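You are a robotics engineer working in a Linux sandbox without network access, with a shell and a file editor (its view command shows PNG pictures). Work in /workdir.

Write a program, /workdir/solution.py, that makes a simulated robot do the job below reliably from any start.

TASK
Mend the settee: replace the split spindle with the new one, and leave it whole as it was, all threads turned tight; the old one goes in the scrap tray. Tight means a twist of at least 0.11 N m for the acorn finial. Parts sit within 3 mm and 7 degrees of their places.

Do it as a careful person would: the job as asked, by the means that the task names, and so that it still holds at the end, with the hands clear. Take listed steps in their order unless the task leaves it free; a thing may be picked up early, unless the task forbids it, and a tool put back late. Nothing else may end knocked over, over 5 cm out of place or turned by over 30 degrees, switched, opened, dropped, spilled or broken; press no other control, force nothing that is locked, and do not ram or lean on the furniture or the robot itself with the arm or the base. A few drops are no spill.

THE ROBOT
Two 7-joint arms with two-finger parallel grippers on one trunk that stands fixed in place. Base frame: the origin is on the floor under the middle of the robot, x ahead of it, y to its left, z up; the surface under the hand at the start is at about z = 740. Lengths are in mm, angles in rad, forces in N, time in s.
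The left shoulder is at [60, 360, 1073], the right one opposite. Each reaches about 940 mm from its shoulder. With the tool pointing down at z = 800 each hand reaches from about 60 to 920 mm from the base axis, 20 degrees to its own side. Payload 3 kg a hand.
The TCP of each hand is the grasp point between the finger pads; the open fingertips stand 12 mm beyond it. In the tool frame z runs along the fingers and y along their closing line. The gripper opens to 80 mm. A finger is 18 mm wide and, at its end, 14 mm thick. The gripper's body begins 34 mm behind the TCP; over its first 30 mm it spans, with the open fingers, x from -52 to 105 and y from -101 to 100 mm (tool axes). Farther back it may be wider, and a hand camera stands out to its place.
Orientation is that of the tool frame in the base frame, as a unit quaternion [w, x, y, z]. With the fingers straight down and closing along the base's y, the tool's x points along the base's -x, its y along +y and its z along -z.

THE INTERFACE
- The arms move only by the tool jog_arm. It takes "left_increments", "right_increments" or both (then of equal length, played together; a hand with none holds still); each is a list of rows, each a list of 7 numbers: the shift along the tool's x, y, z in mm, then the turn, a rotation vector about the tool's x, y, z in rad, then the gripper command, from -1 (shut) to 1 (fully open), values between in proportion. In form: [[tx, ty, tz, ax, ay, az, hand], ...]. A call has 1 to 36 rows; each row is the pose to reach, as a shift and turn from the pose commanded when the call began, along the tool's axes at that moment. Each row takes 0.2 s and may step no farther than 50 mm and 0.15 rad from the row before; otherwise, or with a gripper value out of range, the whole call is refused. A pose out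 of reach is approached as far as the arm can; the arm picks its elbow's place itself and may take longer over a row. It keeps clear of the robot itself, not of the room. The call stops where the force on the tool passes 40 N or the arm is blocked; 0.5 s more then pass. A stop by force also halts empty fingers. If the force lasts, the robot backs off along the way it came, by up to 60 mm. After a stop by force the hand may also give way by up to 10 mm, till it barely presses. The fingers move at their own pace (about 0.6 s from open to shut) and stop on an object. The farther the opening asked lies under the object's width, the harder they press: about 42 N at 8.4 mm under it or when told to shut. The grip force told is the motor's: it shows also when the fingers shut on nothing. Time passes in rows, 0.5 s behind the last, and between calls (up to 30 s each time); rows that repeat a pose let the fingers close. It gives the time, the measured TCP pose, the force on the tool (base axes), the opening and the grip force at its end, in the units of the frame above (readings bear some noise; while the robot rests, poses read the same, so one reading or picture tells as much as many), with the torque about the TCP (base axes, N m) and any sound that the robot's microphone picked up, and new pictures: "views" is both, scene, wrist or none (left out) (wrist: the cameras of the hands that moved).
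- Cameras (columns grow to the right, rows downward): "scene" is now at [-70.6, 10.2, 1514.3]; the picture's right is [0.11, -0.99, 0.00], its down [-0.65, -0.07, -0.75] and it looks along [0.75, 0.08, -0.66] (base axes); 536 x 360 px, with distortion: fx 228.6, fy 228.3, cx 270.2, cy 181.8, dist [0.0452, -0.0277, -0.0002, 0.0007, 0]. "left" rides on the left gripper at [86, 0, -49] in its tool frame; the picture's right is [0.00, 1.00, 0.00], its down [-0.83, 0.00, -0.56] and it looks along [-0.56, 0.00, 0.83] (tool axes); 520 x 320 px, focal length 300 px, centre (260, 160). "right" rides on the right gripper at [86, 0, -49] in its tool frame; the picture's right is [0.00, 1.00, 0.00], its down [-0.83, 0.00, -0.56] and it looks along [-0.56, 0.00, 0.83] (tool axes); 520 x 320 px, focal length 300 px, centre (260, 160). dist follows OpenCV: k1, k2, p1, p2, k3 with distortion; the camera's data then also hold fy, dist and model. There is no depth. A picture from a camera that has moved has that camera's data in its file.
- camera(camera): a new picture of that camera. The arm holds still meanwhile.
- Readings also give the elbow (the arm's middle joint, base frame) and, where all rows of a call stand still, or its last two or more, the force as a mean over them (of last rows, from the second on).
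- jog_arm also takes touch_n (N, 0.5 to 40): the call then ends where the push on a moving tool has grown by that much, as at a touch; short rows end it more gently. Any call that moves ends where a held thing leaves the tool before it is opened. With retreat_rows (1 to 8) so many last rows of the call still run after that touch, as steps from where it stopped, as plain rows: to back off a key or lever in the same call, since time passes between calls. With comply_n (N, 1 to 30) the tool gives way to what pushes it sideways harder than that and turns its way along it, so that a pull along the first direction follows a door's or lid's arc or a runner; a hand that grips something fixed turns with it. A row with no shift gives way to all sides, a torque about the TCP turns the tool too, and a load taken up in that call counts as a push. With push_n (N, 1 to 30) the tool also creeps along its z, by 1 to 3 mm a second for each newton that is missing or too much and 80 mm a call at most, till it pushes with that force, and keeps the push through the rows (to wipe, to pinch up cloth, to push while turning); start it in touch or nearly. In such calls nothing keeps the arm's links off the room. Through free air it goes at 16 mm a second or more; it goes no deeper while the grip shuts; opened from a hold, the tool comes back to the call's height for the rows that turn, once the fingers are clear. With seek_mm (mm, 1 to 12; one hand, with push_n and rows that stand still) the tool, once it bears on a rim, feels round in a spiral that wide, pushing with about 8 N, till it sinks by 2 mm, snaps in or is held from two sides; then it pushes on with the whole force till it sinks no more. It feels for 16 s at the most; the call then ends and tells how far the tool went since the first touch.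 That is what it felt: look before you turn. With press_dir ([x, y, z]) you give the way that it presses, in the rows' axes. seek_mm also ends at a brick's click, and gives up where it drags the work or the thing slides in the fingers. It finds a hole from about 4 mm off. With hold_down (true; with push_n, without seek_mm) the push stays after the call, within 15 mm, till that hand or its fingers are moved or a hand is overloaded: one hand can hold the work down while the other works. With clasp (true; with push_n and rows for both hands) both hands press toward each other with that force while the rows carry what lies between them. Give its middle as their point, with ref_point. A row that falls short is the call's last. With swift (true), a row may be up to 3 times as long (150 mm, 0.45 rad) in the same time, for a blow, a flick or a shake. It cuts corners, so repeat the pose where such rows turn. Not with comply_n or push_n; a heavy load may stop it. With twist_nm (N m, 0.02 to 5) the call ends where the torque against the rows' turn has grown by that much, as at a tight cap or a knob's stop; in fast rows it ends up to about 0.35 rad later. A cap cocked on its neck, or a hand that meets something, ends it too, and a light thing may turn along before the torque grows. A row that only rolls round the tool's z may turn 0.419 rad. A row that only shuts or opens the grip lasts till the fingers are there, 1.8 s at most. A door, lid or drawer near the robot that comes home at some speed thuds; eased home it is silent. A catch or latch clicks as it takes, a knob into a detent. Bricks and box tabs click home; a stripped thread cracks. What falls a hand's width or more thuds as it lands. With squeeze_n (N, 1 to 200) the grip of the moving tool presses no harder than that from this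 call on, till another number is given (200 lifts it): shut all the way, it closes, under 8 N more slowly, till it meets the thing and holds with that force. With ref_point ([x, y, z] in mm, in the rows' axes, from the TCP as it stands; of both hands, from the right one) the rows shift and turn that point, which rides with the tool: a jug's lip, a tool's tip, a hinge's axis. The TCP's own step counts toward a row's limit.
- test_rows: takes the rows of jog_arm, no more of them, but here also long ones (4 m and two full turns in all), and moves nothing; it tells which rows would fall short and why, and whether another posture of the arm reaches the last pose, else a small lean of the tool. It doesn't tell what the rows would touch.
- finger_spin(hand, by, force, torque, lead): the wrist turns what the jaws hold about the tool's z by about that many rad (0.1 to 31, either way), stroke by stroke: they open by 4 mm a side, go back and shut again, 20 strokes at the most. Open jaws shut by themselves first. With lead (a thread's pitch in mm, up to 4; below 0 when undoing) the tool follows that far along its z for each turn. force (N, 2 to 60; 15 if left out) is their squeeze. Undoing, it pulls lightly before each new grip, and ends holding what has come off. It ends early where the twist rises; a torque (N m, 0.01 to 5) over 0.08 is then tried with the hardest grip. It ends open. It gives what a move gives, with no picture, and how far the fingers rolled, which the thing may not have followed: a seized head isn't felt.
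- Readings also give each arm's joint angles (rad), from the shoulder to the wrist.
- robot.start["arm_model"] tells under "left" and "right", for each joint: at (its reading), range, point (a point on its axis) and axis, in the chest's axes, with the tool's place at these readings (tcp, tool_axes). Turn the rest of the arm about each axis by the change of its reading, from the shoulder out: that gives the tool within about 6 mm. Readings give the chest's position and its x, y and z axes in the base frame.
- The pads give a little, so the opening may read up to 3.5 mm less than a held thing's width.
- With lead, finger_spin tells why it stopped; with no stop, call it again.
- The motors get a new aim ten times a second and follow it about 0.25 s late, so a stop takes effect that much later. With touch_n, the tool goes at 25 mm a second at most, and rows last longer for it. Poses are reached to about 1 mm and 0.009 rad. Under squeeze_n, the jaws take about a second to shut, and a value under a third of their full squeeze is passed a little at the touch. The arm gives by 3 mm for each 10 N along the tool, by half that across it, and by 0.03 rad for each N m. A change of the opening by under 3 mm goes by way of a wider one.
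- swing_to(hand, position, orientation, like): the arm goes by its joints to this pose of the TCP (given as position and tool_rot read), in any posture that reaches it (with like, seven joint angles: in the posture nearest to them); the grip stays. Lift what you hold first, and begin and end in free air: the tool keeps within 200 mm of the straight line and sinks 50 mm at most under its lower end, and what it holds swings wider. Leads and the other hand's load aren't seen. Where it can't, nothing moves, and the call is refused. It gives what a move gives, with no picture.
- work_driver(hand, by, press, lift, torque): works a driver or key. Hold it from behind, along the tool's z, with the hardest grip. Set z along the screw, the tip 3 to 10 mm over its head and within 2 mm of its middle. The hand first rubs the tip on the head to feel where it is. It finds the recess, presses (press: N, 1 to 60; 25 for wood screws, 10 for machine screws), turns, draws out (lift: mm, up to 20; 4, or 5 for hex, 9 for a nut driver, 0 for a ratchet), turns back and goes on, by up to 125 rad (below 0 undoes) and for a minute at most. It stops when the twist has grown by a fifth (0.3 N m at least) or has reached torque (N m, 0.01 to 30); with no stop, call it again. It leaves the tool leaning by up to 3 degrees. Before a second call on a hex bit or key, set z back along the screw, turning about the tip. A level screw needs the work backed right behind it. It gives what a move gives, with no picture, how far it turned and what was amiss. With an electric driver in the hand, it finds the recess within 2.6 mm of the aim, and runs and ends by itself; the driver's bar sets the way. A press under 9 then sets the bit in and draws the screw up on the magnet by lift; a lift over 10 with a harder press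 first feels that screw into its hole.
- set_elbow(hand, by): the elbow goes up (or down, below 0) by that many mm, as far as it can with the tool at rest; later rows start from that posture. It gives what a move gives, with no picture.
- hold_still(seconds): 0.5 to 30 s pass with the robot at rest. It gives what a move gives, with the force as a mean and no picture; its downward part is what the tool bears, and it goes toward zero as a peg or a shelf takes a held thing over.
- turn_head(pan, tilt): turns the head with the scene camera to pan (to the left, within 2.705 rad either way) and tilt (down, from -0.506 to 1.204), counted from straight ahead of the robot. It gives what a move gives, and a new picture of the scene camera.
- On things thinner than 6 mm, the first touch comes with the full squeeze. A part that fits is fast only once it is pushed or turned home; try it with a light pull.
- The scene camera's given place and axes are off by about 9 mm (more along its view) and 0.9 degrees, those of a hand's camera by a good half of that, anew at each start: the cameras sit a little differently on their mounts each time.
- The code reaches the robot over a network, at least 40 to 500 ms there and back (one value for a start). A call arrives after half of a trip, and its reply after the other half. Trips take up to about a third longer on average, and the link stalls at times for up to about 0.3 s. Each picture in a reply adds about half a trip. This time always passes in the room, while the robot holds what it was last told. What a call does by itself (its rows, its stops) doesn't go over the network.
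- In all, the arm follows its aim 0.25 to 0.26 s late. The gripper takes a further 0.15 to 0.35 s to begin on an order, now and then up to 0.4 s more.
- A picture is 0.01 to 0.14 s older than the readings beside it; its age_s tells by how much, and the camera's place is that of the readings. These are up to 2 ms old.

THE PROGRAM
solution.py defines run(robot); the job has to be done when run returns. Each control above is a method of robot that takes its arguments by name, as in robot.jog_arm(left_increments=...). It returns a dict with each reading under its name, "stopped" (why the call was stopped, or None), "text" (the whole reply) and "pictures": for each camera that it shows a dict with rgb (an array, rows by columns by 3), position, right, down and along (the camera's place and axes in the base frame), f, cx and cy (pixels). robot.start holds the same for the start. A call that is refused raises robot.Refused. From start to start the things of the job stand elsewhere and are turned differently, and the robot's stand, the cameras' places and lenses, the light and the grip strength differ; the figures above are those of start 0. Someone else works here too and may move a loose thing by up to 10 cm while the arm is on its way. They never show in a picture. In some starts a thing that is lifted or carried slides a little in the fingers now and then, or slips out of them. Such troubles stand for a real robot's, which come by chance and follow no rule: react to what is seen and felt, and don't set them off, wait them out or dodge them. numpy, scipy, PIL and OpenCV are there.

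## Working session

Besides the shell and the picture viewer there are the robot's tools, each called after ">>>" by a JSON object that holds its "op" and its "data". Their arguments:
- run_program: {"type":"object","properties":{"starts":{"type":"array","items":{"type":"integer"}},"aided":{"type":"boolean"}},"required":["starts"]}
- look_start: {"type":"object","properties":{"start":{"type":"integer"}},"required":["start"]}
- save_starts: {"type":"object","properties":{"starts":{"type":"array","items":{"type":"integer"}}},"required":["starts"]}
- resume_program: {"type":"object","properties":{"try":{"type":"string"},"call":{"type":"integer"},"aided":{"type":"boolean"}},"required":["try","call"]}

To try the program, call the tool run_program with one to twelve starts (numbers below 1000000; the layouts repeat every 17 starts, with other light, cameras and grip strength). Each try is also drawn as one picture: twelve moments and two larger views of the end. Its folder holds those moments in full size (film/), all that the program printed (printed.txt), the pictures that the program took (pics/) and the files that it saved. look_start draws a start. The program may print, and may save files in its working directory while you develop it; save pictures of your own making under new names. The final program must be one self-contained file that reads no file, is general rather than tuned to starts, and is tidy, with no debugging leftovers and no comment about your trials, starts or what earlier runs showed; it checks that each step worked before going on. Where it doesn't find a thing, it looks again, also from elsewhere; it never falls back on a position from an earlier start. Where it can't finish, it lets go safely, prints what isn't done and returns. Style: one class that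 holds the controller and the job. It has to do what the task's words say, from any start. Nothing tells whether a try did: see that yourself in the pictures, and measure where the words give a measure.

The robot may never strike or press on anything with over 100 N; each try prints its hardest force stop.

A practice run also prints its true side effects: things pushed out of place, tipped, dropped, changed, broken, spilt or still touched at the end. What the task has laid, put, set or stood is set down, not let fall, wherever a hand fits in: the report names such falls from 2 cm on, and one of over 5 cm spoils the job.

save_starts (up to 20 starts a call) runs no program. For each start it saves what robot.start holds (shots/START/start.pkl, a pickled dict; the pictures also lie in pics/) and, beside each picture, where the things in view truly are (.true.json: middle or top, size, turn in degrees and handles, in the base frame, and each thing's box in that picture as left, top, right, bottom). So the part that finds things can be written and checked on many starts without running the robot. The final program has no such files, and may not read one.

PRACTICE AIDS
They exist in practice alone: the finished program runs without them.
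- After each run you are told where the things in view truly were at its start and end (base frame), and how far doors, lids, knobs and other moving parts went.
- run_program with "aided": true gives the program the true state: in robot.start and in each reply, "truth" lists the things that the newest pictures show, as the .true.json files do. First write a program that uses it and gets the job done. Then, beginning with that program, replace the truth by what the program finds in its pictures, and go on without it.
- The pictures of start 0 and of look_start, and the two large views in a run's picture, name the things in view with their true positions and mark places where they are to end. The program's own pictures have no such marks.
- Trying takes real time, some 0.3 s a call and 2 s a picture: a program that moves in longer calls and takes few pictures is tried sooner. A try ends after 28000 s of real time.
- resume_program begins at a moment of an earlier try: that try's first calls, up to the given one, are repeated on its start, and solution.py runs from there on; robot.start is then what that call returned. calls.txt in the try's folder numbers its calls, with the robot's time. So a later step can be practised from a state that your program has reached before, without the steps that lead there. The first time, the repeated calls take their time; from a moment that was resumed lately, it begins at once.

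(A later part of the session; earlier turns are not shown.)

```bash
cd /workdir && cat src/g_find.py src/h_handle.py
```

```text
    # ------------------------------------------------------------------------ finding things

    def follow_settee(self, views, spreads=None):
        """Fit the settee to wide views, with a search if it has moved far; False if that fails."""
        spreads, before = {"settee": SLID, **(spreads or {})}, dict(self.poses)
        for span in (0, 130):
            if span:
                pose = before["settee"]
                turns = [turn(z=a) @ pose[:3, :3] for a in np.arange(-9, 10) * 0.08]
                [(_, pose)] = self.search(views, SETTEE_MARKS, places_around(pose[:3, 3], span, 6.5),
                                          turns, self.fitted())
                self.note("settee", pose)
            if match(self.refit(views, spreads), "settee", "crest rail") > 0.6:
                if self.first_place is not None and norm((self.poses["settee"] - before["settee"])[:3, 3]) > 35:
                    self.first_place = self.poses["settee"] @ inv(before["settee"]) @ self.first_place
                return True
            self.poses = dict(before)
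        return False

    def find_settee(self):
        """Find the settee and calibrate both hand cameras on it; gives the views taken."""
        self.parents = {}
        for views in self.overviews():
            [(score, pose)] = self.search(views, SETTEE_MARKS, self.table_places(16),
                                          [turn(z=a) for a in np.arange(24) * np.pi / 12], [])
            if score > 0.6:
                break
        else:
            raise RuntimeError("the settee is nowhere to be seen")
        self.note("settee", pose)
        for name, seat in SEATS.items():
            self.note(name, pose @ seat, "settee")
        standing, views = (6, 6, 3, 0, 0, 0.04), []
        for hand, sign in SIDES.items():
            self.use(hand)
            wide = self.look_around(apply(self.where("settee"), (0, 0, 130)), 350,
                                    (-0.6 * sign, 0.9), (0, 1.35), (0.8 * sign, 0.75))
            if not self.follow_settee(wide, {"settee": standing, f"{hand} camera": MOUNT}):
                raise RuntimeError("what was seen is not the settee")
            views += wide + [self.look_at_settee((105 * sign, 40, 200), 160, 0.4 * sign, 0.6),
                             self.look_at_settee((105 * sign, -30, 110), 170, 0.8 * sign, 0.35)]
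        fit = self.refit(views, {"settee": standing, "left camera": MOUNT, "right camera": MOUNT},
                         (6, 4, 2, 2))
        if match(fit, "settee", "crest rail") < 0.65:
            raise RuntimeError("the views of the settee do not agree")
        self.table = self.where("settee")[2, 3]
        return views

    def facing(self):
        """The heading of someone who stands before the settee."""
        return heading_of(self.where("settee")[:3, 1])

    def look_at_settee(self, point, distance, aside, dip):
        return self.look(apply(self.where("settee"), point), distance, self.facing() + aside, dip)

    def blueness(self, views, name):
        """How blue a spindle looks, where the views show it."""
        pieces, values = self.others([]), []
        for view in self.mounted(views):
            pixels = project(view, apply(self.where(name), lattice([0], [0], range(-9, 10, 3))))
            pixels = pixels[in_picture(view, pixels, 3)]
            hits = first_hits(view.pose[:3, 3], rays(view, pixels), pieces + view.blinds)[0]
            own = [0 <= hit < len(pieces) and pieces[hit].name == name for hit in hits]
            values.extend(sample(view.cues["blue"], pixels[own]))
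        if len(values) < 3:
            raise RuntimeError(f"the {name} is hidden")
        return np.mean(values)

    def find(self, name, views=None):
        """Find a loose thing: in the views given or near its last place, then anywhere."""
        last = self.where(name)[:3, 3] if name in self.parents else None
        self.parents.pop(name, None)
        if views is None and last is not None:
            views = self.look_around(np.append(last[:2], self.table), 380, (-0.4, 1.1), (0.5, 1.25))
        if name == "scrap tray":
            marks, examine = TRAY_MARKS, self.examine_tray
            places, turns = self.table_places(8), [turn(z=a) for a in np.arange(12) * np.pi / 12]
        else:
            marks, examine = MARKS[name], partial(self.examine_part, name)
            places, turns = self.table_places(6, 22), [np.eye(3)]
        for seen in chain([views] if views else [], self.overviews()):
            for score, pose in self.search(seen, marks, places, turns, [], 3):
                if score > 0.15 and examine(pose):
                    return
                self.parents.pop(name, None)
        raise RuntimeError(f"the {name} is nowhere to be seen")

    def nearer_hand(self, point):
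        if not self.held():
            self.use(min(HANDS, key=lambda hand: norm(self.from_shoulder(hand, point))
                         + 100 * (hand != self.hand)))

    def examine_tray(self, guess):
        """Take a closer look at what may be the tray, and note it if it is."""
        self.nearer_hand(guess[:3, 3])
        self.note("scrap tray", guess)
        views = self.look_around(guess[:3, 3], 340, (0, 1.3))
        turns = [turn(z=a) @ guess[:3, :3] for a in np.arange(-6, 7) * 0.05]
        [(score, pose)] = self.search(views, TRAY_MARKS, places_around(guess[:3, 3], 30, 2), turns,
                                      ["scrap tray"])
        self.note("scrap tray", pose)
        return score > 0.35

    def examine_part(self, name, guess):
        """Take a closer look at what may be a loose part, and note it if it is."""
        self.nearer_hand(guess[:3, 3])
        self.note(name, guess)
        views = self.look_around(guess[:3, 3], 230, (-0.55, 0.75), (0.55, 0.75))
        places = guess[:3, 3] + lattice(*[np.arange(-32, 33, 4)] * 2, np.arange(-16, 29, 4))
        [(_, pose)] = self.search(views, MARKS[name], places, [np.eye(3)], [name])
        self.note(name, pose)
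        return match(self.refit(views, {name: (6, 6, 6, 0, 0, 0)}, (7, 4, 2)), name) > 0.55

    def free_spot(self):
        """A bare place on the table, near the settee, where the finial can wait."""
        post = self.where(self.finial)[:3, 3]
        middle = apply(self.where("settee"), (100 * self.sign, -120, 0))
        views = self.mounted(self.look_around(middle, 480, (-0.4, 1.2), (0.4, 1.35)))
        places = places_around(middle, 200, 20)
        bare = sweep(views, SPOT_MARKS, places, [np.eye(3)], self.others([]))[0]
        apart = gaps(places + 20 * UP, 0, self.others([]))
        good = (bare > bare.max() - 0.12) & (bare > 0.6) & (apart > 80)
        if not good.any():
            raise RuntimeError("there is no free place for the finial")
        costs = norm(places - post, axis=1) / 200 - 5 * bare - np.minimum(apart, 140) / 60
        return places[good][np.argsort(costs[good])[:12]]

    def survey(self):
        views = self.find_settee()
        blue = {word: self.blueness(views, f"{word} spindle") for word in SIDES}
        split, sound = sorted(blue, key=blue.get)
        if blue[sound] - blue[split] < 0.4:
            raise RuntimeError("it is unclear which spindle is split")
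        self.sign, self.socket = SIDES[split], SEATS[f"{split} spindle"]
        self.arm_rest, self.bobbin = f"{split} arm rest", f"{split} bobbin"
        self.finial, self.far_finial = f"{split} finial", f"{sound} finial"
        self.note("split spindle", self.where(f"{split} spindle"), "settee")
        del self.parents[f"{split} spindle"]
        self.first_place = self.where("settee")
        self.find("scrap tray", views)
        self.find("new spindle", views)

    def review(self):
        """Look the settee over, and bring the places of its movable parts up to date."""
        views = [self.look_at_settee((30 * self.sign, 0, 130), 340, 0.2 * self.sign, 0.85)]
        if not self.follow_settee(views):
            views = self.look_around(self.where("settee")[:3, 3], 520, (-0.4, 1.0), (0.4, 1.3))
            if not self.follow_settee(views):
                raise RuntimeError("the settee is not to be found")
        views.append(self.look_at_settee((105 * self.sign, -10, 160), 220, 0.8 * self.sign, 0.45))
        play = {"settee": SLID, "crest rail": (0, 0, 3, 0, 0.03, 0), self.bobbin: RISEN,
                self.arm_rest: (0.3, 0.3, 2, 0.06, 0.06, 0.1), self.finial: RISEN,
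                self.far_finial: RISEN, "new spindle": (0.5, 0.5, 3, 0.02, 0.02, 0)}
        fit = self.refit(views, {name: play[name] for name in play if name in self.fitted()})
        if match(fit, "settee", "crest rail") < 0.6:
            raise RuntimeError("the settee has moved")
        return views, fit

    def astray(self, name, point=(0, 0, 0)):
        """How far a point of a fitted part is from its proper place, in the settee's axes."""
        seat = SEATS.get(name, self.socket)
        return apply(self.poses[name], point) - apply(seat, point)

    # ------------------------------------------------------------------------ handling

    def pick_grasp(self, name, poses, opening, costs=0.0, **limits):
        """Choose among tool poses on a thing; gives the best one in the thing's own frame."""
        runs = [[backed(pose, distance) for distance in (HOVER, 30, 0)] for pose in poses]
        number = self.choose(runs, opening, costs, without=[name], **limits)
        return inv(self.where(name)) @ poses[number]

    def reach_for(self, name, grasp, opening):
        """Bring the open fingers round a thing, with a last look at it on the way."""
        self.grip(opening)
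        self.go(backed(self.where(name) @ grasp, HOVER))
        mover = self.parents[name] or name
        fit = self.refit([self.picture()], {mover: SLID if mover == "settee" else (6, 6, 0, 0, 0, 0)})
        if min(match(fit, mover), match(fit, name) + 0.15) < 0.55:
            raise RuntimeError(f"the {name} is not where it was")
        pose = self.where(name) @ grasp
        self.settle(backed(pose, 35))
        if not self.glide(pose, touch_n=5):
            raise RuntimeError(f"the fingers met something on their way to the {name}")

    def take(self, name, width):
        self.grip(0)
        if not width - 4.5 < self.opening(self.hand) < width + 2:
            raise RuntimeError(f"the fingers did not close on the {name}")
        self.note(name, self.where(name), self.hand)

    def carry(self, *poses, **options):
        """Glide with a thing in the fingers, and make sure that it is still there."""
        arrived = self.glide(*poses, **options)
        self.check_hold()
        return arrived

    def check_hold(self):
        if self.opening(self.hand) < 9:
            raise RuntimeError(f"the {self.held()[0]} slipped out of the fingers")

    def let_go(self, name, opening, parent=None):
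        self.note(name, self.where(name), parent)
        self.grip(opening)
        self.glide(backed(self.aims[self.hand], HOVER))

    def upright_over(self, name, place, heading):
        """The tool pose that holds a thing upright at a place, with the hand on a heading."""
        grasp = inv(self.poses[name])
        return frame(place, turn(z=heading + np.pi / 2 - heading_of(grasp[:3, 1]))) @ grasp

    def see_in_hand(self, name, spreads=None):
        """Measure how the held thing sits in the fingers, and with it what else is asked for."""
        self.check_hold()
        self.poses[name][1, 3] = 0
        view = self.picture()
        return view, self.refit([view], {name: (2, 0.3, 2, 0, 0.03, 0), **(spreads or {})})

    def stand(self, name, spots):
        """Stand the held thing upright on one of some spots of the table."""
        height = -min(shape.low[2] for shape, _, _ in PARTS[name])
        aims = [(spot + height * UP, heading) for spot in spots for heading in COMPASS]
        runs = [[raised(self.upright_over(name, *aim), up) for up in (HOVER, 0)] for aim in aims]
        number = self.choose(runs, 48, np.arange(len(aims)) * 0.003, [self.hand], without=[name])
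        self.go(runs[number][0])
        self.see_in_hand(name)
        pose = self.upright_over(name, *aims[number])
        if not self.carry(raised(pose, 8), touch_n=3):
            raise RuntimeError("something is in the way on the table")
        if self.carry(raised(pose, -6), step=2, touch_n=2.5):
            raise RuntimeError("the table was not felt")
        self.let_go(name, 48)

    def aim_at(self, name, seat, height, headings):
        """Hold a thing upright over its seat on the settee, by sight; gives the pose that seats it."""
        def seated(heading):
            return self.upright_over(name, apply(self.where("settee"), seat[:3, 3]), heading)

        runs = [[raised(seated(heading), up) for up in (HOVER, 25, 0)] for heading in headings]
        number = self.choose(runs, 44, hands=[self.hand], without=[name])
        self.go(runs[number][0])
        for up in (HOVER, height):
            self.settle(raised(seated(headings[number]), up))
            _, fit = self.see_in_hand(name, {"settee": SLID})
            if match(fit, "settee", "crest rail") < 0.55:
                raise RuntimeError("the settee is not where it was")
        return seated(headings[number])

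    def move_settee(self, move):
        """Lift the settee a little by its crest rail, and shift it by a motion of the table plane."""
        poses = [self.where("crest rail") @ tool_at((0, 0, 4), heading, lean)
                 for heading in (0, np.pi) for lean in (0, 0.2, 0.4)]
        grasp = self.pick_grasp("crest rail", poses, 44, 0.3 * np.array([0, 1, 2, 0, 1, 2]))
        self.reach_for("crest rail", grasp, 44)
        self.grip(0)
        if not 17 < self.opening(self.hand) < 24:
            raise RuntimeError("the fingers did not close on the crest rail")
        start, tool = self.aims[self.hand], self.tool(self.hand)
        self.glide(raised(start, 5), raised(move @ start, 5), move @ start, step=4)
        self.note("settee", self.tool(self.hand) @ inv(tool) @ self.where("settee"))
        place = self.where("settee")
        self.note("settee", frame((*place[:2, 3], self.table), turn(z=heading_of(place[:3, 0]))))
        self.grip(44)
        self.glide(backed(self.aims[self.hand], HOVER))
        self.review()

    def reach_for_finial(self, name):
        poses = [tool_at(self.where(name)[:3, 3], heading) for heading in COMPASS]
        self.reach_for(name, self.pick_grasp(name, poses, 48), 48)

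    def centre_on(self, name):
        """Note that turning a finial has drawn its post under the hand."""
        drift = self.tool(self.hand)[:3, 3] - apply(self.where("settee"), SEATS[name][:3, 3])
        self.note("settee", frame(drift * (1, 1, 0)) @ self.where("settee"))
        self.note(name, self.where("settee") @ raised(SEATS[name], drift[2]), "settee")

    def leave_finial(self, name):
        """Draw back from a finial that was turned, and see how high it stands on its post."""
        self.centre_on(name)
        self.grip(48)
        self.glide(backed(self.aims[self.hand], HOVER))
        view = self.look_at_settee(SEATS[name][:3, 3] * (0.7, 1, 0.75), 270, 0, 0.65)
        if not (self.follow_settee([view]) and match(self.refit([view], {name: RISEN}), name) > 0.5):
            raise RuntimeError(f"the {name} is not seen on its post")
        return self.astray(name)[2]

    def turn_tight(self, name):
        """Run a finial down its thread in quick strokes, then turn it slowly till it is tight."""
        for _ in range(14):
            if self.wrist() > WOUND - 0.5 or self.grips[self.hand] > -1:
                self.regrip(-WOUND)
            if self.roll(WOUND - self.wrist(), twist_nm=0.07):
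                continue
            if self.wrist() > WOUND - 0.4:
                self.regrip(WOUND - 1.5)
            twists = []
            while len(twists) < 2 or (len(twists) < 8 and np.mean(twists[-2:]) > 0.05):
                self.roll(0.065)
                twists.append(self.now[f"{self.hand}_ft_torque"][2])
                if len(twists) > 3 and np.mean(twists[-3:]) > TIGHT:
                    if self.leave_finial(name) > 1.5:
                        raise RuntimeError("it is tight but not screwed home")
                    return
        raise RuntimeError("it does not get tight")

    def arm_rest_at(self, swing, lift=None, tilt=None):
        """A pose of the arm rest on its post; by default, one that passes over the spindle's tip."""
        lift = np.interp(swing, (0.35, 0.5), (10.5, 4)) if lift is None else lift
        tilt = np.interp(swing, (0.35, 0.5), (0.044, 0)) if tilt is None else tilt
        return self.where("settee") @ raised(SEATS[self.arm_rest], lift) @ frame(
            R=turn(z=self.sign * swing) @ turn(x=-tilt))

    def swing(self):
        return self.sign * heading_of(self.poses[self.arm_rest][:3, 0])

    def swing_arm_rest(self, goal):
        """Take the arm rest, lift it and swing it round its post; gives the grasp on it."""
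        def path():
            return [self.arm_rest_at(first, tilt=0), *map(self.arm_rest_at, np.linspace(first, goal, 10))]

        first = self.swing()
        grasps = [tool_at((0, -70, 7), np.pi / 2, lean) for lean in (0.21, 0.14, 0.3, 0.42)]
        runs = [[backed(self.where(self.arm_rest) @ grasp, HOVER)] + [pose @ grasp for pose in path()]
                for grasp in grasps]
        grasp = grasps[self.choose(runs, 44, 0.1 * np.arange(4), without=[self.arm_rest])]
        self.reach_for(self.arm_rest, grasp, 44)
        self.settle(self.where(self.arm_rest) @ grasp)
        self.take(self.arm_rest, 26)
        if not self.carry(*[pose @ grasp for pose in path()], step=7, touch_n=9):
            raise RuntimeError("the arm rest is stuck")
        self.poses[self.bobbin] = raised(SEATS[self.bobbin], 10.5 * (goal == 0))
        self.poses["crest rail"] = raised(SEATS["crest rail"], 5) @ frame(R=turn(y=-0.04 * self.sign))
        return grasp
```

```bash
cd /workdir && cat src/i_steps.py dev/dbg.py dev/r_steps.py ed.py lib.py sheet.py
```

```text
    # ------------------------------------------------------------------------ the steps

    def bring_near(self):
        """If a finial is out of reach from above, shift the settee by as little as will do."""
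        def farthest(place):
            return max(min(norm(self.from_shoulder(hand, apply(place, SEATS[name][:3, 3]))[:2])
                           for hand in HANDS) for name in (self.finial, self.far_finial))

        place = self.where("settee")
        if farthest(place) <= REACH:
            return
        corners = lattice([-125, -60, 0, 60, 125], [-56, 0, 56], [10, 70])
        moves = [frame(place[:3, 3] + (x, y, 0), turn(z=a) @ place[:3, :3]) @ inv(place)
                 for x, y, a in lattice(range(-80, 1, 4), range(-40, 41, 8), np.arange(-3, 4) * 0.05)]
        moves.sort(key=lambda move: norm(apply(move @ place, corners) - apply(place, corners)))
        around = self.others(self.fitted())
        for move in moves:
            if (farthest(move @ place) < REACH - 10
                    and gaps(apply(move @ place, corners), 0, around).min() > 15):
                self.move_settee(move)
                break
        if farthest(self.where("settee")) > REACH:
            raise RuntimeError("a finial is still out of reach")

    def ease_far_finial(self):
        """A little play at this end lets the crest rail tilt."""
        self.reach_for_finial(self.far_finial)
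        for _ in range(1 if self.astray(self.far_finial)[2] > 0.7 else 2):
            self.regrip(WOUND)
            self.roll(-2 * WOUND)
        if self.leave_finial(self.far_finial) < 1.2:
            raise RuntimeError("it did not come loose")

    def take_finial_off(self):
        name = self.finial
        if self.parents[name] is None:
            return
        spots = self.free_spot()
        if not self.held():
            self.reach_for_finial(name)
            rise = self.astray(name)[2]
            while not self.held():
                if rise > 12:
                    raise RuntimeError("it does not come off")
                self.regrip(WOUND)
                self.roll(-2 * WOUND)
                rise += PITCH * WOUND / np.pi
                start = self.aims[self.hand]
                if rise > 6.5 and self.glide(raised(start, 6), step=2, touch_n=2):
                    self.centre_on(name)
                    self.note(name, self.where(name), self.hand)
                elif rise > 6.5:
                    self.glide(start)
            self.carry(raised(self.aims[self.hand], 40))
        self.stand(name, spots)

    def swing_arm_rest_out(self):
        self.review()
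        if self.swing() < SWUNG - 0.15:
            grasp = self.swing_arm_rest(SWUNG)
            self.carry(self.arm_rest_at(SWUNG, 0) @ grasp, step=2, touch_n=4)
            self.let_go(self.arm_rest, 44, "settee")
            _, fit = self.review()
            if match(fit, self.arm_rest) < 0.5 or self.swing() < SWUNG - 0.15:
                raise RuntimeError("it does not stand aside")

    def scrap_split_spindle(self):
        name = "split spindle"
        if self.parents[name] == "settee":
            poses = [tool_at(apply(self.where(name), 6 * UP), self.facing() + aside, lean)
                     for aside, lean in lattice(np.arange(-4, 5) * 0.25, [0.45, 0.6, 0.3])]
            costs = np.tile([0, 0.1, 0.4], 9)
            self.reach_for(name, self.pick_grasp(name, poses, 36, costs), 36)
            self.take(name, 19)
            if not self.carry(raised(self.aims[self.hand], 16), touch_n=5):
                raise RuntimeError("it does not come out")
            self.carry(raised(self.aims[self.hand], 44))
        self.lay_in_tray(name)

    def lay_in_tray(self, name):
        def laid(heading, lean):
            pose = tool_at((0, 0, 0), heading, lean)
            body = vertices([piece._replace(pose=pose @ inv(self.tool(self.hand)) @ piece.pose)
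                             for piece in self.pieces([name])])
            floor = apply(self.where("scrap tray"), 4.5 * UP)
            return frame(floor - (*body.mean(0)[:2], body[:, 2].min())) @ pose

        ways = lattice(COMPASS, np.arange(-4, 3) * 0.15)
        runs = [[raised(laid(*way), up) for up in (HOVER + 20, 0)] for way in ways]
        steep = np.array([abs((run[1] @ self.poses[name])[2, 2]) for run in runs])
        number = self.choose(runs, 34, 12 * np.maximum(steep - 0.5, 0), [self.hand], without=[name], least=5)
        self.go(runs[number][0])
        self.check_hold()
        pose = runs[number][1]
        self.carry(raised(pose, 35))
        self.carry(raised(pose, -2), touch_n=2)
        if self.tool(self.hand)[2, 3] > pose[2, 3] + 8:
            raise RuntimeError("something is in the way at the tray")
        self.note(name, self.where(name))
        self.grip(34)
        self.glide(raised(self.aims[self.hand], HOVER + 20))

    def fit_new_spindle(self):
        name, asides = "new spindle", np.arange(-5, 6) * 0.25
        if not self.held():
            leans = (0.3, 0.45, 0.6, 0.15)
            place, socket = (apply(T, 6 * UP) for T in (self.where(name), self.where("settee") @ self.socket))
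            best = {(hand, lean): sum(
                self.rate(hand, [[backed(pose, HOVER), pose] for pose in poses], 36, [name]).min()
                for poses in ([tool_at(place, heading, lean) for heading in COMPASS],
                              [tool_at(socket, self.facing() + aside, lean) for aside in asides]))
                + 0.15 * rank for hand in HANDS for rank, lean in enumerate(leans)}
            hand, lean = min(best, key=best.get)
            poses = [tool_at(place, heading, lean) for heading in COMPASS]
            self.reach_for(name, self.pick_grasp(name, poses, 36, hands=[hand]), 36)
            self.take(name, 19)
            self.carry(raised(self.aims[self.hand], HOVER + 20))
        pose = self.aim_at(name, self.socket, TENON + 10, self.facing() + asides)
        self.settle(raised(pose, TENON + 4))
        self.carry(raised(pose, -3), step=2, touch_n=4)
        if self.tool(self.hand)[2, 3] > pose[2, 3] + 3:
            raise RuntimeError("its tenon did not go into the seat")
        self.let_go(name, 36, "settee")
        self.poses[name] = self.socket.copy()
        _, fit = self.review()

    def swing_arm_rest_home(self):
        grasp = self.swing_arm_rest(0)
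        self.see_in_hand(self.arm_rest, {"settee": SLID, "new spindle": (0.5, 0.5, 0, 0.02, 0.02, 0)})
        grasp = inv(self.poses[self.arm_rest])
        self.settle(self.arm_rest_at(0) @ grasp)
        self.carry(self.arm_rest_at(0, tilt=0) @ grasp, self.arm_rest_at(0, -2, 0) @ grasp, step=2, touch_n=6)
        self.let_go(self.arm_rest, 44, "settee")
        self.poses[self.bobbin] = SEATS[self.bobbin].copy()
        self.review()
        if norm(self.astray(self.arm_rest, (0, -80, 0))) > 2.5:
            raise RuntimeError("it does not sit on the spindle")

    def press_rail_down(self):
        end = np.array([105 * self.sign, 0, 0])
        if self.astray("crest rail", end)[2] > 1.2:
            poses = [self.where("crest rail") @ tool_at((78 * self.sign, 0, 27), heading, lean)
                     for heading in (0, np.pi) for lean in (0, -0.2, 0.2)]
            grasp = self.pick_grasp("crest rail", poses, 0, 0.5 * np.array([0, 1, 1, 0, 1, 1]))
            self.reach_for("crest rail", grasp, 0)
            above = self.aims[self.hand]
            self.glide(raised(above, -20), step=3, touch_n=10)
            self.glide(raised(above, 45))
            self.poses["crest rail"] = SEATS["crest rail"].copy()
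            self.grip(48)
            self.review()
            if self.astray("crest rail", end)[2] > 2:
                raise RuntimeError("it stays up")

    def put_finial_on(self):
        name = self.finial
        if self.parents[name] == "settee":
            self.reach_for_finial(name)
        else:
            if not self.held():
                post = self.where("settee") @ SEATS[name]
                hands = [hand for hand in HANDS if norm(self.from_shoulder(hand, post[:3, 3])[:2]) < REACH + 8]
                poses = [tool_at(self.where(name)[:3, 3], heading) for heading in COMPASS]
                self.reach_for(name, self.pick_grasp(name, poses, 48, hands=hands), 48)
                self.take(name, 28)
                self.carry(raised(self.aims[self.hand], HOVER))
            pose = self.aim_at(name, SEATS[name], 22, self.facing() + np.arange(-3, 4) * 0.3)
            wind = -WOUND - self.wrist()
            self.roll(wind, 0)
            pose = self.upright_over(name, apply(pose, self.poses[name][:3, 3]),
                                     heading_of(self.aims[self.hand][:3, 1]) - np.pi / 2)
            self.settle(raised(pose, 12))
            if self.carry(pose, step=2, touch_n=4):
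                raise RuntimeError("the post was not felt")
            self.note(name, self.where(name), "settee")
        self.turn_tight(name)

    def tighten_far_finial(self):
        self.review()
        self.reach_for_finial(self.far_finial)
        self.turn_tight(self.far_finial)

    def put_settee_back(self):
        place = self.where("settee")
        off = change(self.first_place, place)
        if norm(off[:2]) > 25 or abs(off[5]) > 0.25:
            self.move_settee(self.first_place @ inv(place))

    def inspect(self):
        self.review()

    def steps(self):
        return [("find the parts", self.survey),
                ("bring the settee within reach", self.bring_near),
                ("ease the far finial", self.ease_far_finial),
                ("take the near finial off", self.take_finial_off),
                ("swing the arm rest aside", self.swing_arm_rest_out),
                ("put the split spindle in the scrap tray", self.scrap_split_spindle),
                ("fit the new spindle", self.fit_new_spindle),
                ("put the arm rest back", self.swing_arm_rest_home),
                ("press the crest rail down", self.press_rail_down),
                ("screw the near finial on", self.put_finial_on),
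                ("tighten the far finial", self.tighten_far_finial),
                ("put the settee back", self.put_settee_back),
                ("check the settee", self.inspect)]

import pickle, time, traceback, os
np.set_printoptions(precision=1, suppress=True, linewidth=170)
class Proxy:
    def __init__(s, r): s.r = r; s.n = 0; s.start = r.start; s.Refused = r.Refused; s.truth = None; s.pics = 0
    def __getattr__(s, k):
        f = getattr(s.r, k)
        def g(**a):
            s.n += 1
            if k == 'camera': s.pics += 1
            out = f(**a)
            if out.get('truth'): s.truth = out['truth']
            return out
        return g
class Dev(Mender):
    verbose = 1
    def __init__(s, robot):
        s.logf = open('log.txt', 'w'); s.shots = []; s.t0 = time.time()
        super().__init__(Proxy(robot))
    def log(s, *a):
        print(f"#{s.robot.n} t{s.now['time']:.0f} r{(time.time() - s.t0) / 60:.1f}", *a, file=s.logf, flush=True)
    def call(s, control, **a):
        try: st = super().call(control, **a)
        except s.robot.Refused as e: s.log('REFUSED', control, e); raise
        h = s.hand
        if st or 'out of reach' in s.now['text'] or s.verbose > 1 or 'touch_n' in a or (control == 'jog_arm' and s.opening(h) < 30):
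            s.log(control, h, s.now[h + '_position'], 'F', s.now[h + '_wrist_force'], 'T', s.now[h + '_ft_torque'], 'op', s.opening(h), f'w{s.wrist():.2f}', (st or '').replace('stopped in ', '').replace(' hand): the', '').split(';')[0][:110], [l[:200] for l in s.now['text'].split('\n') if 'out of reach' in l or l.startswith('sound')])
        if control == 'swing_to':
            d = np.abs(np.array(a['like']) - s.now[h + '_joint angles']).max()
            if d > 0.1: s.log('swing posture off', d, a['like'], s.now[h + '_joint angles'])
        return st
    def brief(s, n):
        T = s.poses[n]; r = Rotation.from_matrix(T[:3, :3]).as_rotvec()
        if n in SEATS and s.parents.get(n) == 'settee': return f"{n} d{T[:3, 3] - SEATS[n][:3, 3]} r{np.degrees(r)}"
        return f"{n} {T[:3, 3]} r{np.degrees(r)}"
    def refit(s, views, spreads, *a, **k):
        t = time.time(); f = super().refit(views, spreads, *a, **k)
        s.log(f'refit {len(views)}v {time.time() - t:.1f}s settee {match(f, "settee", "crest rail"):.2f} |', ' | '.join(f"{s.brief(n)} m{match(f, n):.2f}/{f.expected[n]}" for n in spreads))
        return f
    def search(s, views, marks, places, turns, without, count=1):
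        t = time.time(); r = super().search(views, marks, places, turns, without, count)
        s.log(f'search {len(views)}v {marks[0][0]} {time.time() - t:.1f}s', [(round(float(sc), 2), p[:3, 3].round().tolist()) for sc, p in r])
        return r
    def picture(s, camera=None):
        v = super().picture(camera)
        s.shots.append(dict(n=s.robot.n, view=v._replace(rgb=v.rgb.astype(np.uint8), tone=None, cues=None, blinds=[])._asdict(), tool=s.tool(s.hand), hand=s.hand, opening=s.opening(s.hand), poses=dict(s.poses), parents=dict(s.parents), truth=s.robot.truth))
        return v
    def route(s, goal):
        t = time.time(); r = super().route(goal)
        if len(r) > 1 or time.time() - t > 1: s.log(f'route {len(r)} legs {time.time() - t:.1f}s')
        return r
    def blueness(s, v, n):
        b = super().blueness(v, n); s.log('blueness', n, round(float(b), 2)); return b
    KEYS = 'aims grips hand table poses parents sign arm_rest bobbin finial far_finial socket first_place'.split()
    def save(s, tag):
        pickle.dump({k: getattr(s, k) for k in s.KEYS}, open(f'state_{s.robot.n}.pkl', 'wb')); s.log('=====', tag, 'state saved')
    def load(s, path):
        s.__dict__.update(pickle.load(open(path, 'rb'))); s.robot.n = int(path.split('_')[-1][:-4])
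    def finish(s):
        pickle.dump(s.shots, open('shots.pkl', 'wb')); print('calls', s.robot.n, 'pics', s.robot.pics, 'time', s.now['time'])
def run(robot):
    m = Dev(robot)
    try:
        if RESUME: m.load(RESUME)
        for text, step in m.steps()[FIRST:LAST]:
            step(); m.save(text)
    except Exception: print(traceback.format_exc()[-900:]); m.log(traceback.format_exc()[-300:])
    m.finish()
import re,glob
def rep(old,new,count=1):
    hits=[f for f in glob.glob('/workdir/src/*.py') if old in open(f).read()]
    assert len(hits)==1,(old,hits)
    s=open(hits[0]).read(); assert count==0 or s.count(old)==count,(old,s.count(old))
    open(hits[0],'w').write(s.replace(old,new))
def method(name,new):
    """replace a whole method or function"""
    for f in glob.glob('/workdir/src/*.py'):
        s=open(f).read()
        m=re.search(r'^( {0,4})def '+name+r'\(.*?(?=^\1def |^\1# ---|^(?=\S)|\Z)' ,s,re.S|re.M) if re.search(r'^    def '+name+r'\(',s,re.M) else None
        if re.search(r'^    def '+name+r'\(',s,re.M):
            a=re.search(r'^    def '+name+r'\(',s,re.M).start(); m=re.search(r'^(    def |    # ---|\S)',s[a+5:].split('\n',1)[1],re.M)
            off=s.index('\n',a)+1; b=off+m.start() if m else len(s)
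            open(f,'w').write(s[:a]+(new.strip('\n')+'\n\n' if new.strip() else '')+s[b:]); return
        if re.search(r'^def '+name+r'\(',s,re.M):
            a=re.search(r'^def '+name+r'\(',s,re.M).start(); off=s.index('\n',a)+1; m=re.search(r'^\S',s[off:],re.M); b=off+m.start() if m else len(s)
            open(f,'w').write(s[:a]+(new.strip('\n')+'\n\n\n' if new.strip() else '')+s[b:]); return
    raise KeyError(name)
import pickle,sys,time,glob,json,os
exec(''.join(open(f).read() for f in sorted(glob.glob('/workdir/src/*.py'))))
np.set_printoptions(precision=2,suppress=True,linewidth=170)
def truth(s):
    T={}
    for f in glob.glob(f'/workdir/shots/{s}/pics/*.true.json'):
        for t in json.load(open(f))['things']:
            if t['name']=='spindle' and t['centre'][2]>800: continue
            T[t['name']]=t
    return T
import sys,pickle,cv2,numpy as np,glob
# usage: sheet.py rundir scale cols idx...
d=sys.argv[1]; sc=float(sys.argv[2]); cols=int(sys.argv[3])
fs=sorted(glob.glob(d+'/pics/*.png'))
if len(sys.argv)>4: fs=[f for k in sys.argv[4:] for f in fs if f.split('/')[-1].startswith(k)]
ims=[]
for f in fs:
    im=cv2.imread(f); im=cv2.resize(im,(520,320)) if im.shape[1]!=520 else im
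    im=cv2.resize(im,None,fx=sc,fy=sc,interpolation=cv2.INTER_CUBIC)
    cv2.putText(im,f.split('/')[-1][:-4],(4,14),0,0.5,(0,0,255),1); ims.append(im)
while len(ims)%cols: ims.append(ims[0]*0)
cv2.imwrite('v/s.png',np.vstack([np.hstack(ims[i:i+cols]) for i in range(0,len(ims),cols)]))
print(len(fs))
```

```bash
cd /workdir && ls runs | tail -12; for s in 4 0 14; do echo == $s; ls runs/021_start$s; cut -c1-230 runs/021_start$s/log.txt | tail -42; done
```

```text
014_start8
015_start4
016_start0
016_start3
017_start4
018_start4
019_start4
020_start4
021_start0
021_start14
021_start3
021_start4
== 4
calls.txt
film
film.png
log.txt
pics
printed.txt
shots.pkl
solution.py
state_34.pkl
state_51.pkl
state_90.pkl
#50 t87 r3.7 swing posture off 0.20217618939284032 [0.9721761893928403, -0.04157968348377957, 0.003235012637130737, 2.209320759440977, -0.36738992983553465, 0.8251911119214482, 1.2146866431756824] [0.77, -0.044, 0.202, 2.211, -0.3
#51 t87 r3.8 refit 1v 0.3s settee 0.96 | settee [483.1   3.5 738.2] r[  0.    0.  -86.3] m0.98/281
#51 t87 r3.8 refit 1v 0.3s settee 0.96 | left finial d[ 0.  -0.   2.1] r[0. 0. 0.] m0.88/55
#51 t87 r3.8 ===== ease the far finial state saved
#58 t95 r3.9 refit 1v 0.3s settee 0.98 | settee [482.9   3.6 738.2] r[  0.    0.  -86.4] m0.97/144
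#63 t101 r4.0 jog_arm right [530.0, -99.5, 972.4] F [0.2, 0.2, 0.7] T [-0.01, 0.02, -0.05] op 48.0 w-0.28  []
#64 t104 r4.2 jog_arm right [530.1, -99.3, 973.2] F [2.2, 0.5, 0.8] T [0.03, 0.03, -0.05] op 27.0 w2.55  []
#65 t108 r4.8 jog_arm right [529.6, -100.1, 974.2] F [-0.2, -2.5, 0.2] T [-0.01, 0.04, 0.04] op 27.0 w-2.54  []
#66 t113 r5.0 jog_arm right [530.0, -99.7, 973.5] F [0.5, 0.3, 0.0] T [-0.04, 0.0, 0.0] op 27.0 w2.55  []
#67 t116 r5.7 jog_arm right [529.9, -99.7, 974.4] F [0.6, 0.8, 1.0] T [0.05, 0.02, -0.01] op 26.7 w-2.54  []
#68 t121 r5.9 jog_arm right [529.8, -100.1, 975.2] F [-0.6, -0.1, 0.1] T [-0.02, 0.01, -0.04] op 26.7 w2.54  []
#69 t124 r6.6 jog_arm right [529.6, -100.1, 976.6] F [0.2, -2.4, 3.4] T [0.19, 0.08, 0.0] op 26.7 w-2.56  []
#70 t129 r6.8 jog_arm right [530.0, -99.8, 976.1] F [-0.3, -1.2, -0.1] T [-0.03, -0.02, 0.0] op 27.1 w2.54  []
#71 t132 r7.8 jog_arm right [529.8, -99.9, 977.2] F [0.8, 1.3, 0.0] T [-0.02, -0.02, 0.0] op 27.1 w-2.55  []
#72 t137 r8.1 jog_arm right [529.7, -100.0, 976.1] F [-0.3, -0.8, -0.1] T [-0.03, -0.03, -0.01] op 27.1 w2.54  []
#73 t140 r9.0 jog_arm right [529.9, -100.2, 977.3] F [0.4, -0.5, -3.0] T [0.04, -0.01, 0.04] op 27.0 w-2.54  []
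#74 t145 r9.2 jog_arm right [530.6, -99.8, 977.5] F [-1.4, -0.2, 0.0] T [0.0, -0.03, 0.02] op 26.9 w2.54  []
#75 t148 r9.9 jog_arm right [530.3, -99.7, 978.9] F [0.0, -0.5, -2.5] T [-0.01, -0.02, -0.02] op 26.9 w-2.55  []
#76 t153 r10.1 jog_arm right [530.0, -100.0, 979.5] F [0.3, -0.3, 0.2] T [-0.01, -0.02, -0.02] op 27.0 w2.53  []
#77 t156 r10.9 jog_arm right [528.9, -99.5, 980.6] F [0.1, -0.3, 3.5] T [0.01, -0.03, -0.01] op 27.0 w-2.55  []
#78 t157 r11.0 jog_arm right [528.8, -100.0, 980.6] F [0.3, -1.8, 0.7] T [0.0, 0.01, 0.03] op 27.0 w-2.55 row 3 (right force on the tool changed by as much as was asked []
#79 t158 r11.1 jog_arm right [531.0, -99.6, 980.6] F [-1.9, -3.1, 2.9] T [-0.01, 0.07, 0.03] op 27.0 w-2.55  []
#80 t162 r11.3 jog_arm right [530.4, -98.5, 978.9] F [0.1, -0.7, 0.7] T [-0.01, 0.0, -0.04] op 27.0 w2.54  []
#81 t166 r12.0 jog_arm right [530.6, -98.5, 980.8] F [-1.8, 1.8, -1.3] T [0.02, 0.0, -0.01] op 27.0 w-2.55  []
#82 t167 r12.1 jog_arm right [530.1, -98.0, 985.7] F [0.0, -0.3, 0.8] T [0.03, -0.03, 0.02] op 27.0 w-2.55  []
#83 t168 r12.1 jog_arm right [529.9, -99.1, 1025.9] F [0.8, -0.3, -0.4] T [-0.03, 0.01, 0.0] op 27.0 w-2.57  []
#83 t168 r12.1 route 2 legs 0.2s
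#86 t175 r12.3 refit 1v 0.1s settee 0.68 | right finial [-1.3  0.4 -0. ] r[ 78.5 161.2   0.6] m0.85/43
#87 t178 r12.3 jog_arm right [529.4, -264.5, 766.5] F [0.1, 0.1, -0.7] T [-0.01, 0.02, 0.03] op 27.0 w0.59  []
#88 t179 r12.4 jog_arm right [528.1, -264.6, 757.6] F [0.5, 0.6, 0.3] T [-0.02, 0.01, 0.05] op 27.0 w0.59 row 6 (right force on the tool changed by as much as was asked []
#90 t182 r12.4 ===== take the near finial off state saved
#90 t182 r12.4 route 2 legs 0.1s
#93 t185 r12.5 refit 1v 0.2s settee 0.98 | settee [480.9   2.1 738.2] r[  0.    0.  -85.1] m0.98/308
#94 t190 r12.5 swing posture off 0.12248232635628081 [0.2055176736437192, -0.1034837177142042, -0.011332745944577874, 2.4286331187012196, 0.6621324505385687, 0.9438043753539527, -2.0227741946687696] [0.328, -0.105, -0.131, 2.431, 
#95 t190 r12.5 refit 2v 0.6s settee 0.99 | settee [480.7   2.1 738.2] r[  0.    0.  -85.2] m0.99/497 | crest rail d[ 0.   0.  -0.1] r[ 0. -0.  0.] m0.97/188 | right bobbin d[0.  0.  0.2] r[0. 0. 0.] m0.89/82 | right arm rest d[-0.
#95 t190 r12.5 
    grasp = grasps[self.choose(runs, 44, 0.1 * np.arange(4), without=[self.arm_rest])]
                   ~~~~~~~~~~~^^^^^^^^^^^^^^^^^^^^^^^^^^^^^^^^^^^^^^^^^^^^^^^^^^^^^^^
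  File "solution.py", line 642, in choose
    raise RuntimeError("no hand can get there")
RuntimeError: no hand can get there

== 0
calls.txt
film
film.png
log.txt
pics
printed.txt
shots.pkl
solution.py
state_34.pkl
#5 t6 r0.2 search 3v blue 0.7s [(1.14, [656.0, 88.0, 740.0])]
#6 t11 r0.2 swing posture off 0.11712381719351711 [0.5731238171935171, -0.031289441033916614, 0.00032265050461868875, 2.040171943416687, -0.05580831025556172, 1.0800749144008999, 0.7702870669158696] [0.456, -0.03, 0.117, 2.037, -0
#11 t17 r0.4 refit 3v 0.8s settee 0.50 | settee [668.7  90.6 744.4] r[  0.    0.  -58.4] m0.56/567 | left camera [ 6.7 -4.4 -5.5] r[-0.2 -0.  -0.4] m0.00/0
#11 t17 r0.4 search 3v blue 0.4s [(1.25, [682.0, 94.0, 740.0])]
#11 t17 r0.4 refit 3v 0.8s settee 0.98 | settee [683.5  82.6 739.6] r[  0.    0.  -59.2] m0.98/559 | left camera [0.8 3.1 6.4] r[-0.2 -0.7  0.2] m0.00/0
#22 t40 r0.9 refit 3v 0.6s settee 0.97 | settee [682.4  81.7 739. ] r[  0.    0.  -59.2] m0.99/891 | right camera [-0.3 -3.   8. ] r[-0.2  0.3 -0.4] m0.00/0
#26 t45 r1.0 refit 10v 2.6s settee 0.96 | settee [683.   82.  739.4] r[  0.    0.  -59.3] m0.96/3161 | left camera [-0.1  3.   6.4] r[-0.1 -0.6  0.2] m0.00/0 | right camera [-1.2 -2.4  8.2] r[-0.3  0.4 -0.3] m0.00/0
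#26 t45 r1.0 blueness left spindle 1.0
#26 t45 r1.0 blueness right spindle 0.08
#26 t45 r1.1 search 10v dark 4.6s [(0.53, [688.0, -144.0, 739.0]), (0.3, [704.0, -264.0, 739.0]), (0.24, [752.0, 520.0, 739.0])]
#28 t53 r1.2 search 1v dark 0.0s [(0.67, [690.0, -150.0, 739.0])]
#28 t53 r1.2 search 10v blue 0.5s [(0.84, [644.0, 332.0, 761.0]), (0.56, [908.0, 242.0, 761.0]), (0.53, [908.0, 116.0, 761.0])]
#31 t60 r1.3 route 2 legs 0.0s
#34 t63 r1.4 search 2v blue 0.0s [(0.8, [640.0, 324.0, 773.0])]
#34 t63 r1.4 refit 2v 0.2s settee 0.96 | new spindle [642.9 327.3 773. ] r[0. 0. 0.] m0.92/123
#34 t63 r1.4 ===== find the parts state saved
#34 t63 r1.4  rail", poses, 44, 0.3 * np.array([0, 1, 2, 0, 1, 2]))
  File "solution.py", line 983, in pick_grasp
    number = self.choose(runs, opening, costs, without=[name], **limits)
  File "solution.py", line 642, in choose
    raise RuntimeError("no hand can get there")
RuntimeError: no hand can get there

== 14
calls.txt
film
film.png
log.txt
pics
printed.txt
shots.pkl
solution.py
state_35.pkl
state_50.pkl
#35 t63 r1.4 ===== bring the settee within reach state saved
#36 t66 r1.4 route 2 legs 0.1s
#39 t70 r1.5 refit 1v 0.2s settee 0.97 | settee [ 550.8 -113.1  739.2] r[  -0.    -0.  -122.1] m0.95/99
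#42 t75 r1.6 jog_arm right [640.2, -45.2, 973.6] F [-0.1, -0.3, -0.4] T [-0.01, 0.0, 0.0] op 47.8 w0.10  []
#43 t78 r1.7 jog_arm right [640.7, -45.6, 972.9] F [-1.6, -0.5, -0.8] T [0.0, -0.04, -0.03] op 27.1 w2.43  []
#44 t82 r2.6 jog_arm right [639.9, -44.5, 973.9] F [-0.4, -0.7, 0.2] T [-0.01, 0.02, 0.06] op 27.1 w-2.43  []
#45 t87 r2.8 jog_arm right [640.2, -45.7, 974.0] F [0.4, -0.7, 0.4] T [-0.01, -0.03, 0.01] op 26.8 w2.32  []
#46 t90 r3.8 jog_arm right [640.5, -45.4, 975.0] F [1.2, 0.5, -0.2] T [-0.04, 0.01, 0.0] op 26.8 w-2.55  []
#49 t100 r4.0 swing posture off 0.10597249404607254 [0.7283217359634683, 0.06951293074771919, -0.004972494046072533, 2.0484568943090915, -0.3787396303583009, 0.9641660542893266, 1.4928989873708218] [0.625, 0.073, 0.101, 2.046, -0.
#50 t100 r4.0 refit 1v 0.2s settee 0.99 | settee [ 554.5 -115.5  739.2] r[  -0.    -0.  -119.9] m0.98/270
#50 t100 r4.0 refit 1v 0.2s settee 0.99 | left finial d[0.  0.  2.2] r[0. 0. 0.] m0.92/56
#50 t100 r4.0 ===== ease the far finial state saved
#57 t110 r4.2 refit 1v 0.3s settee 0.98 | settee [ 554.9 -115.5  739.2] r[  -0.    -0.  -119.8] m0.97/190
#61 t116 r4.3 jog_arm right [537.0, -227.6, 972.8] F [-0.1, -0.1, 0.2] T [-0.01, 0.01, 0.02] op 47.8 w-0.12  []
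#62 t120 r4.3 jog_arm right [537.1, -227.4, 973.0] F [-0.6, -0.1, 0.3] T [0.03, 0.03, 0.04] op 26.9 w2.54  []
#63 t123 r5.0 jog_arm right [537.4, -227.7, 974.0] F [-0.7, -0.8, -0.1] T [-0.02, 0.01, 0.02] op 26.9 w-2.56  []
#64 t128 r5.2 jog_arm right [537.3, -227.6, 974.3] F [1.1, 0.2, 0.3] T [0.02, 0.03, -0.04] op 26.9 w2.56  []
#65 t131 r6.1 jog_arm right [537.4, -227.3, 975.1] F [-0.2, -0.1, -0.1] T [-0.02, 0.03, -0.02] op 26.9 w-2.54  []
#66 t136 r6.2 jog_arm right [537.6, -227.6, 975.1] F [-0.5, -0.1, 0.6] T [-0.01, -0.03, -0.01] op 26.9 w2.55  []
#67 t140 r6.9 jog_arm right [537.3, -227.2, 976.3] F [0.6, -0.6, 0.3] T [0.0, 0.01, 0.02] op 26.9 w-2.56  []
#68 t145 r7.1 jog_arm right [537.6, -227.1, 976.5] F [0.0, 0.6, 0.4] T [-0.01, 0.02, -0.02] op 26.9 w2.56  []
#69 t148 r7.6 jog_arm right [537.4, -227.3, 977.5] F [-0.6, 0.2, -0.3] T [-0.04, 0.0, 0.0] op 26.6 w-2.54  []
#70 t153 r7.9 jog_arm right [537.3, -227.7, 977.0] F [0.8, 0.1, 0.1] T [-0.01, 0.04, 0.01] op 26.8 w2.55  []
#71 t157 r8.7 jog_arm right [537.2, -227.6, 977.7] F [-0.4, -0.7, -0.2] T [-0.03, -0.01, 0.04] op 26.8 w-2.56  []
#72 t161 r8.9 jog_arm right [537.3, -227.2, 978.5] F [0.4, -0.6, 0.6] T [0.04, -0.02, -0.01] op 26.5 w2.56  []
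#73 t165 r9.6 jog_arm right [537.5, -227.6, 979.6] F [0.8, -1.1, 0.0] T [-0.02, 0.0, 0.04] op 26.5 w-2.55  []
#74 t170 r9.8 jog_arm right [537.5, -227.8, 979.3] F [-0.5, 0.3, -0.1] T [-0.02, -0.01, -0.05] op 26.8 w2.56  []
#75 t173 r10.4 jog_arm right [537.2, -227.6, 980.4] F [-0.3, -0.5, 0.3] T [-0.01, 0.03, 0.01] op 26.7 w-2.55  []
#76 t174 r10.6 jog_arm right [537.1, -227.6, 980.4] F [-0.6, 1.0, -0.1] T [-0.01, 0.07, -0.03] op 26.7 w-2.55 row 2 (right force on the tool changed by as much as was asked []
#77 t175 r10.7 jog_arm right [537.5, -226.2, 980.4] F [-0.9, -2.0, -1.6] T [0.04, 0.04, 0.0] op 26.7 w-2.55  []
#78 t180 r11.0 jog_arm right [537.6, -225.7, 980.5] F [0.1, 0.2, 0.2] T [0.02, 0.01, -0.01] op 26.7 w2.56  []
#79 t184 r11.5 jog_arm right [537.6, -225.7, 981.0] F [-0.2, -0.4, 0.2] T [0.02, -0.02, 0.03] op 26.6 w-2.54  []
#80 t185 r11.6 jog_arm right [537.4, -226.0, 987.0] F [0.0, 0.1, 0.0] T [0.01, 0.0, 0.0] op 26.6 w-2.54  []
#81 t187 r11.7 jog_arm right [537.5, -226.1, 1027.3] F [0.6, -1.4, 0.3] T [0.01, -0.02, 0.02] op 26.6 w-2.54  []
#81 t187 r11.7 e, spots)
    ~~~~~~~~~~^^^^^^^^^^^^^
  File "solution.py", line 1037, in stand
    number = self.choose(runs, 48, np.arange(len(aims)) * 0.003, [self.hand], without=[name])
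  File "solution.py", line 642, in choose
    raise RuntimeError("no hand can get there")
RuntimeError: no hand can get there
```

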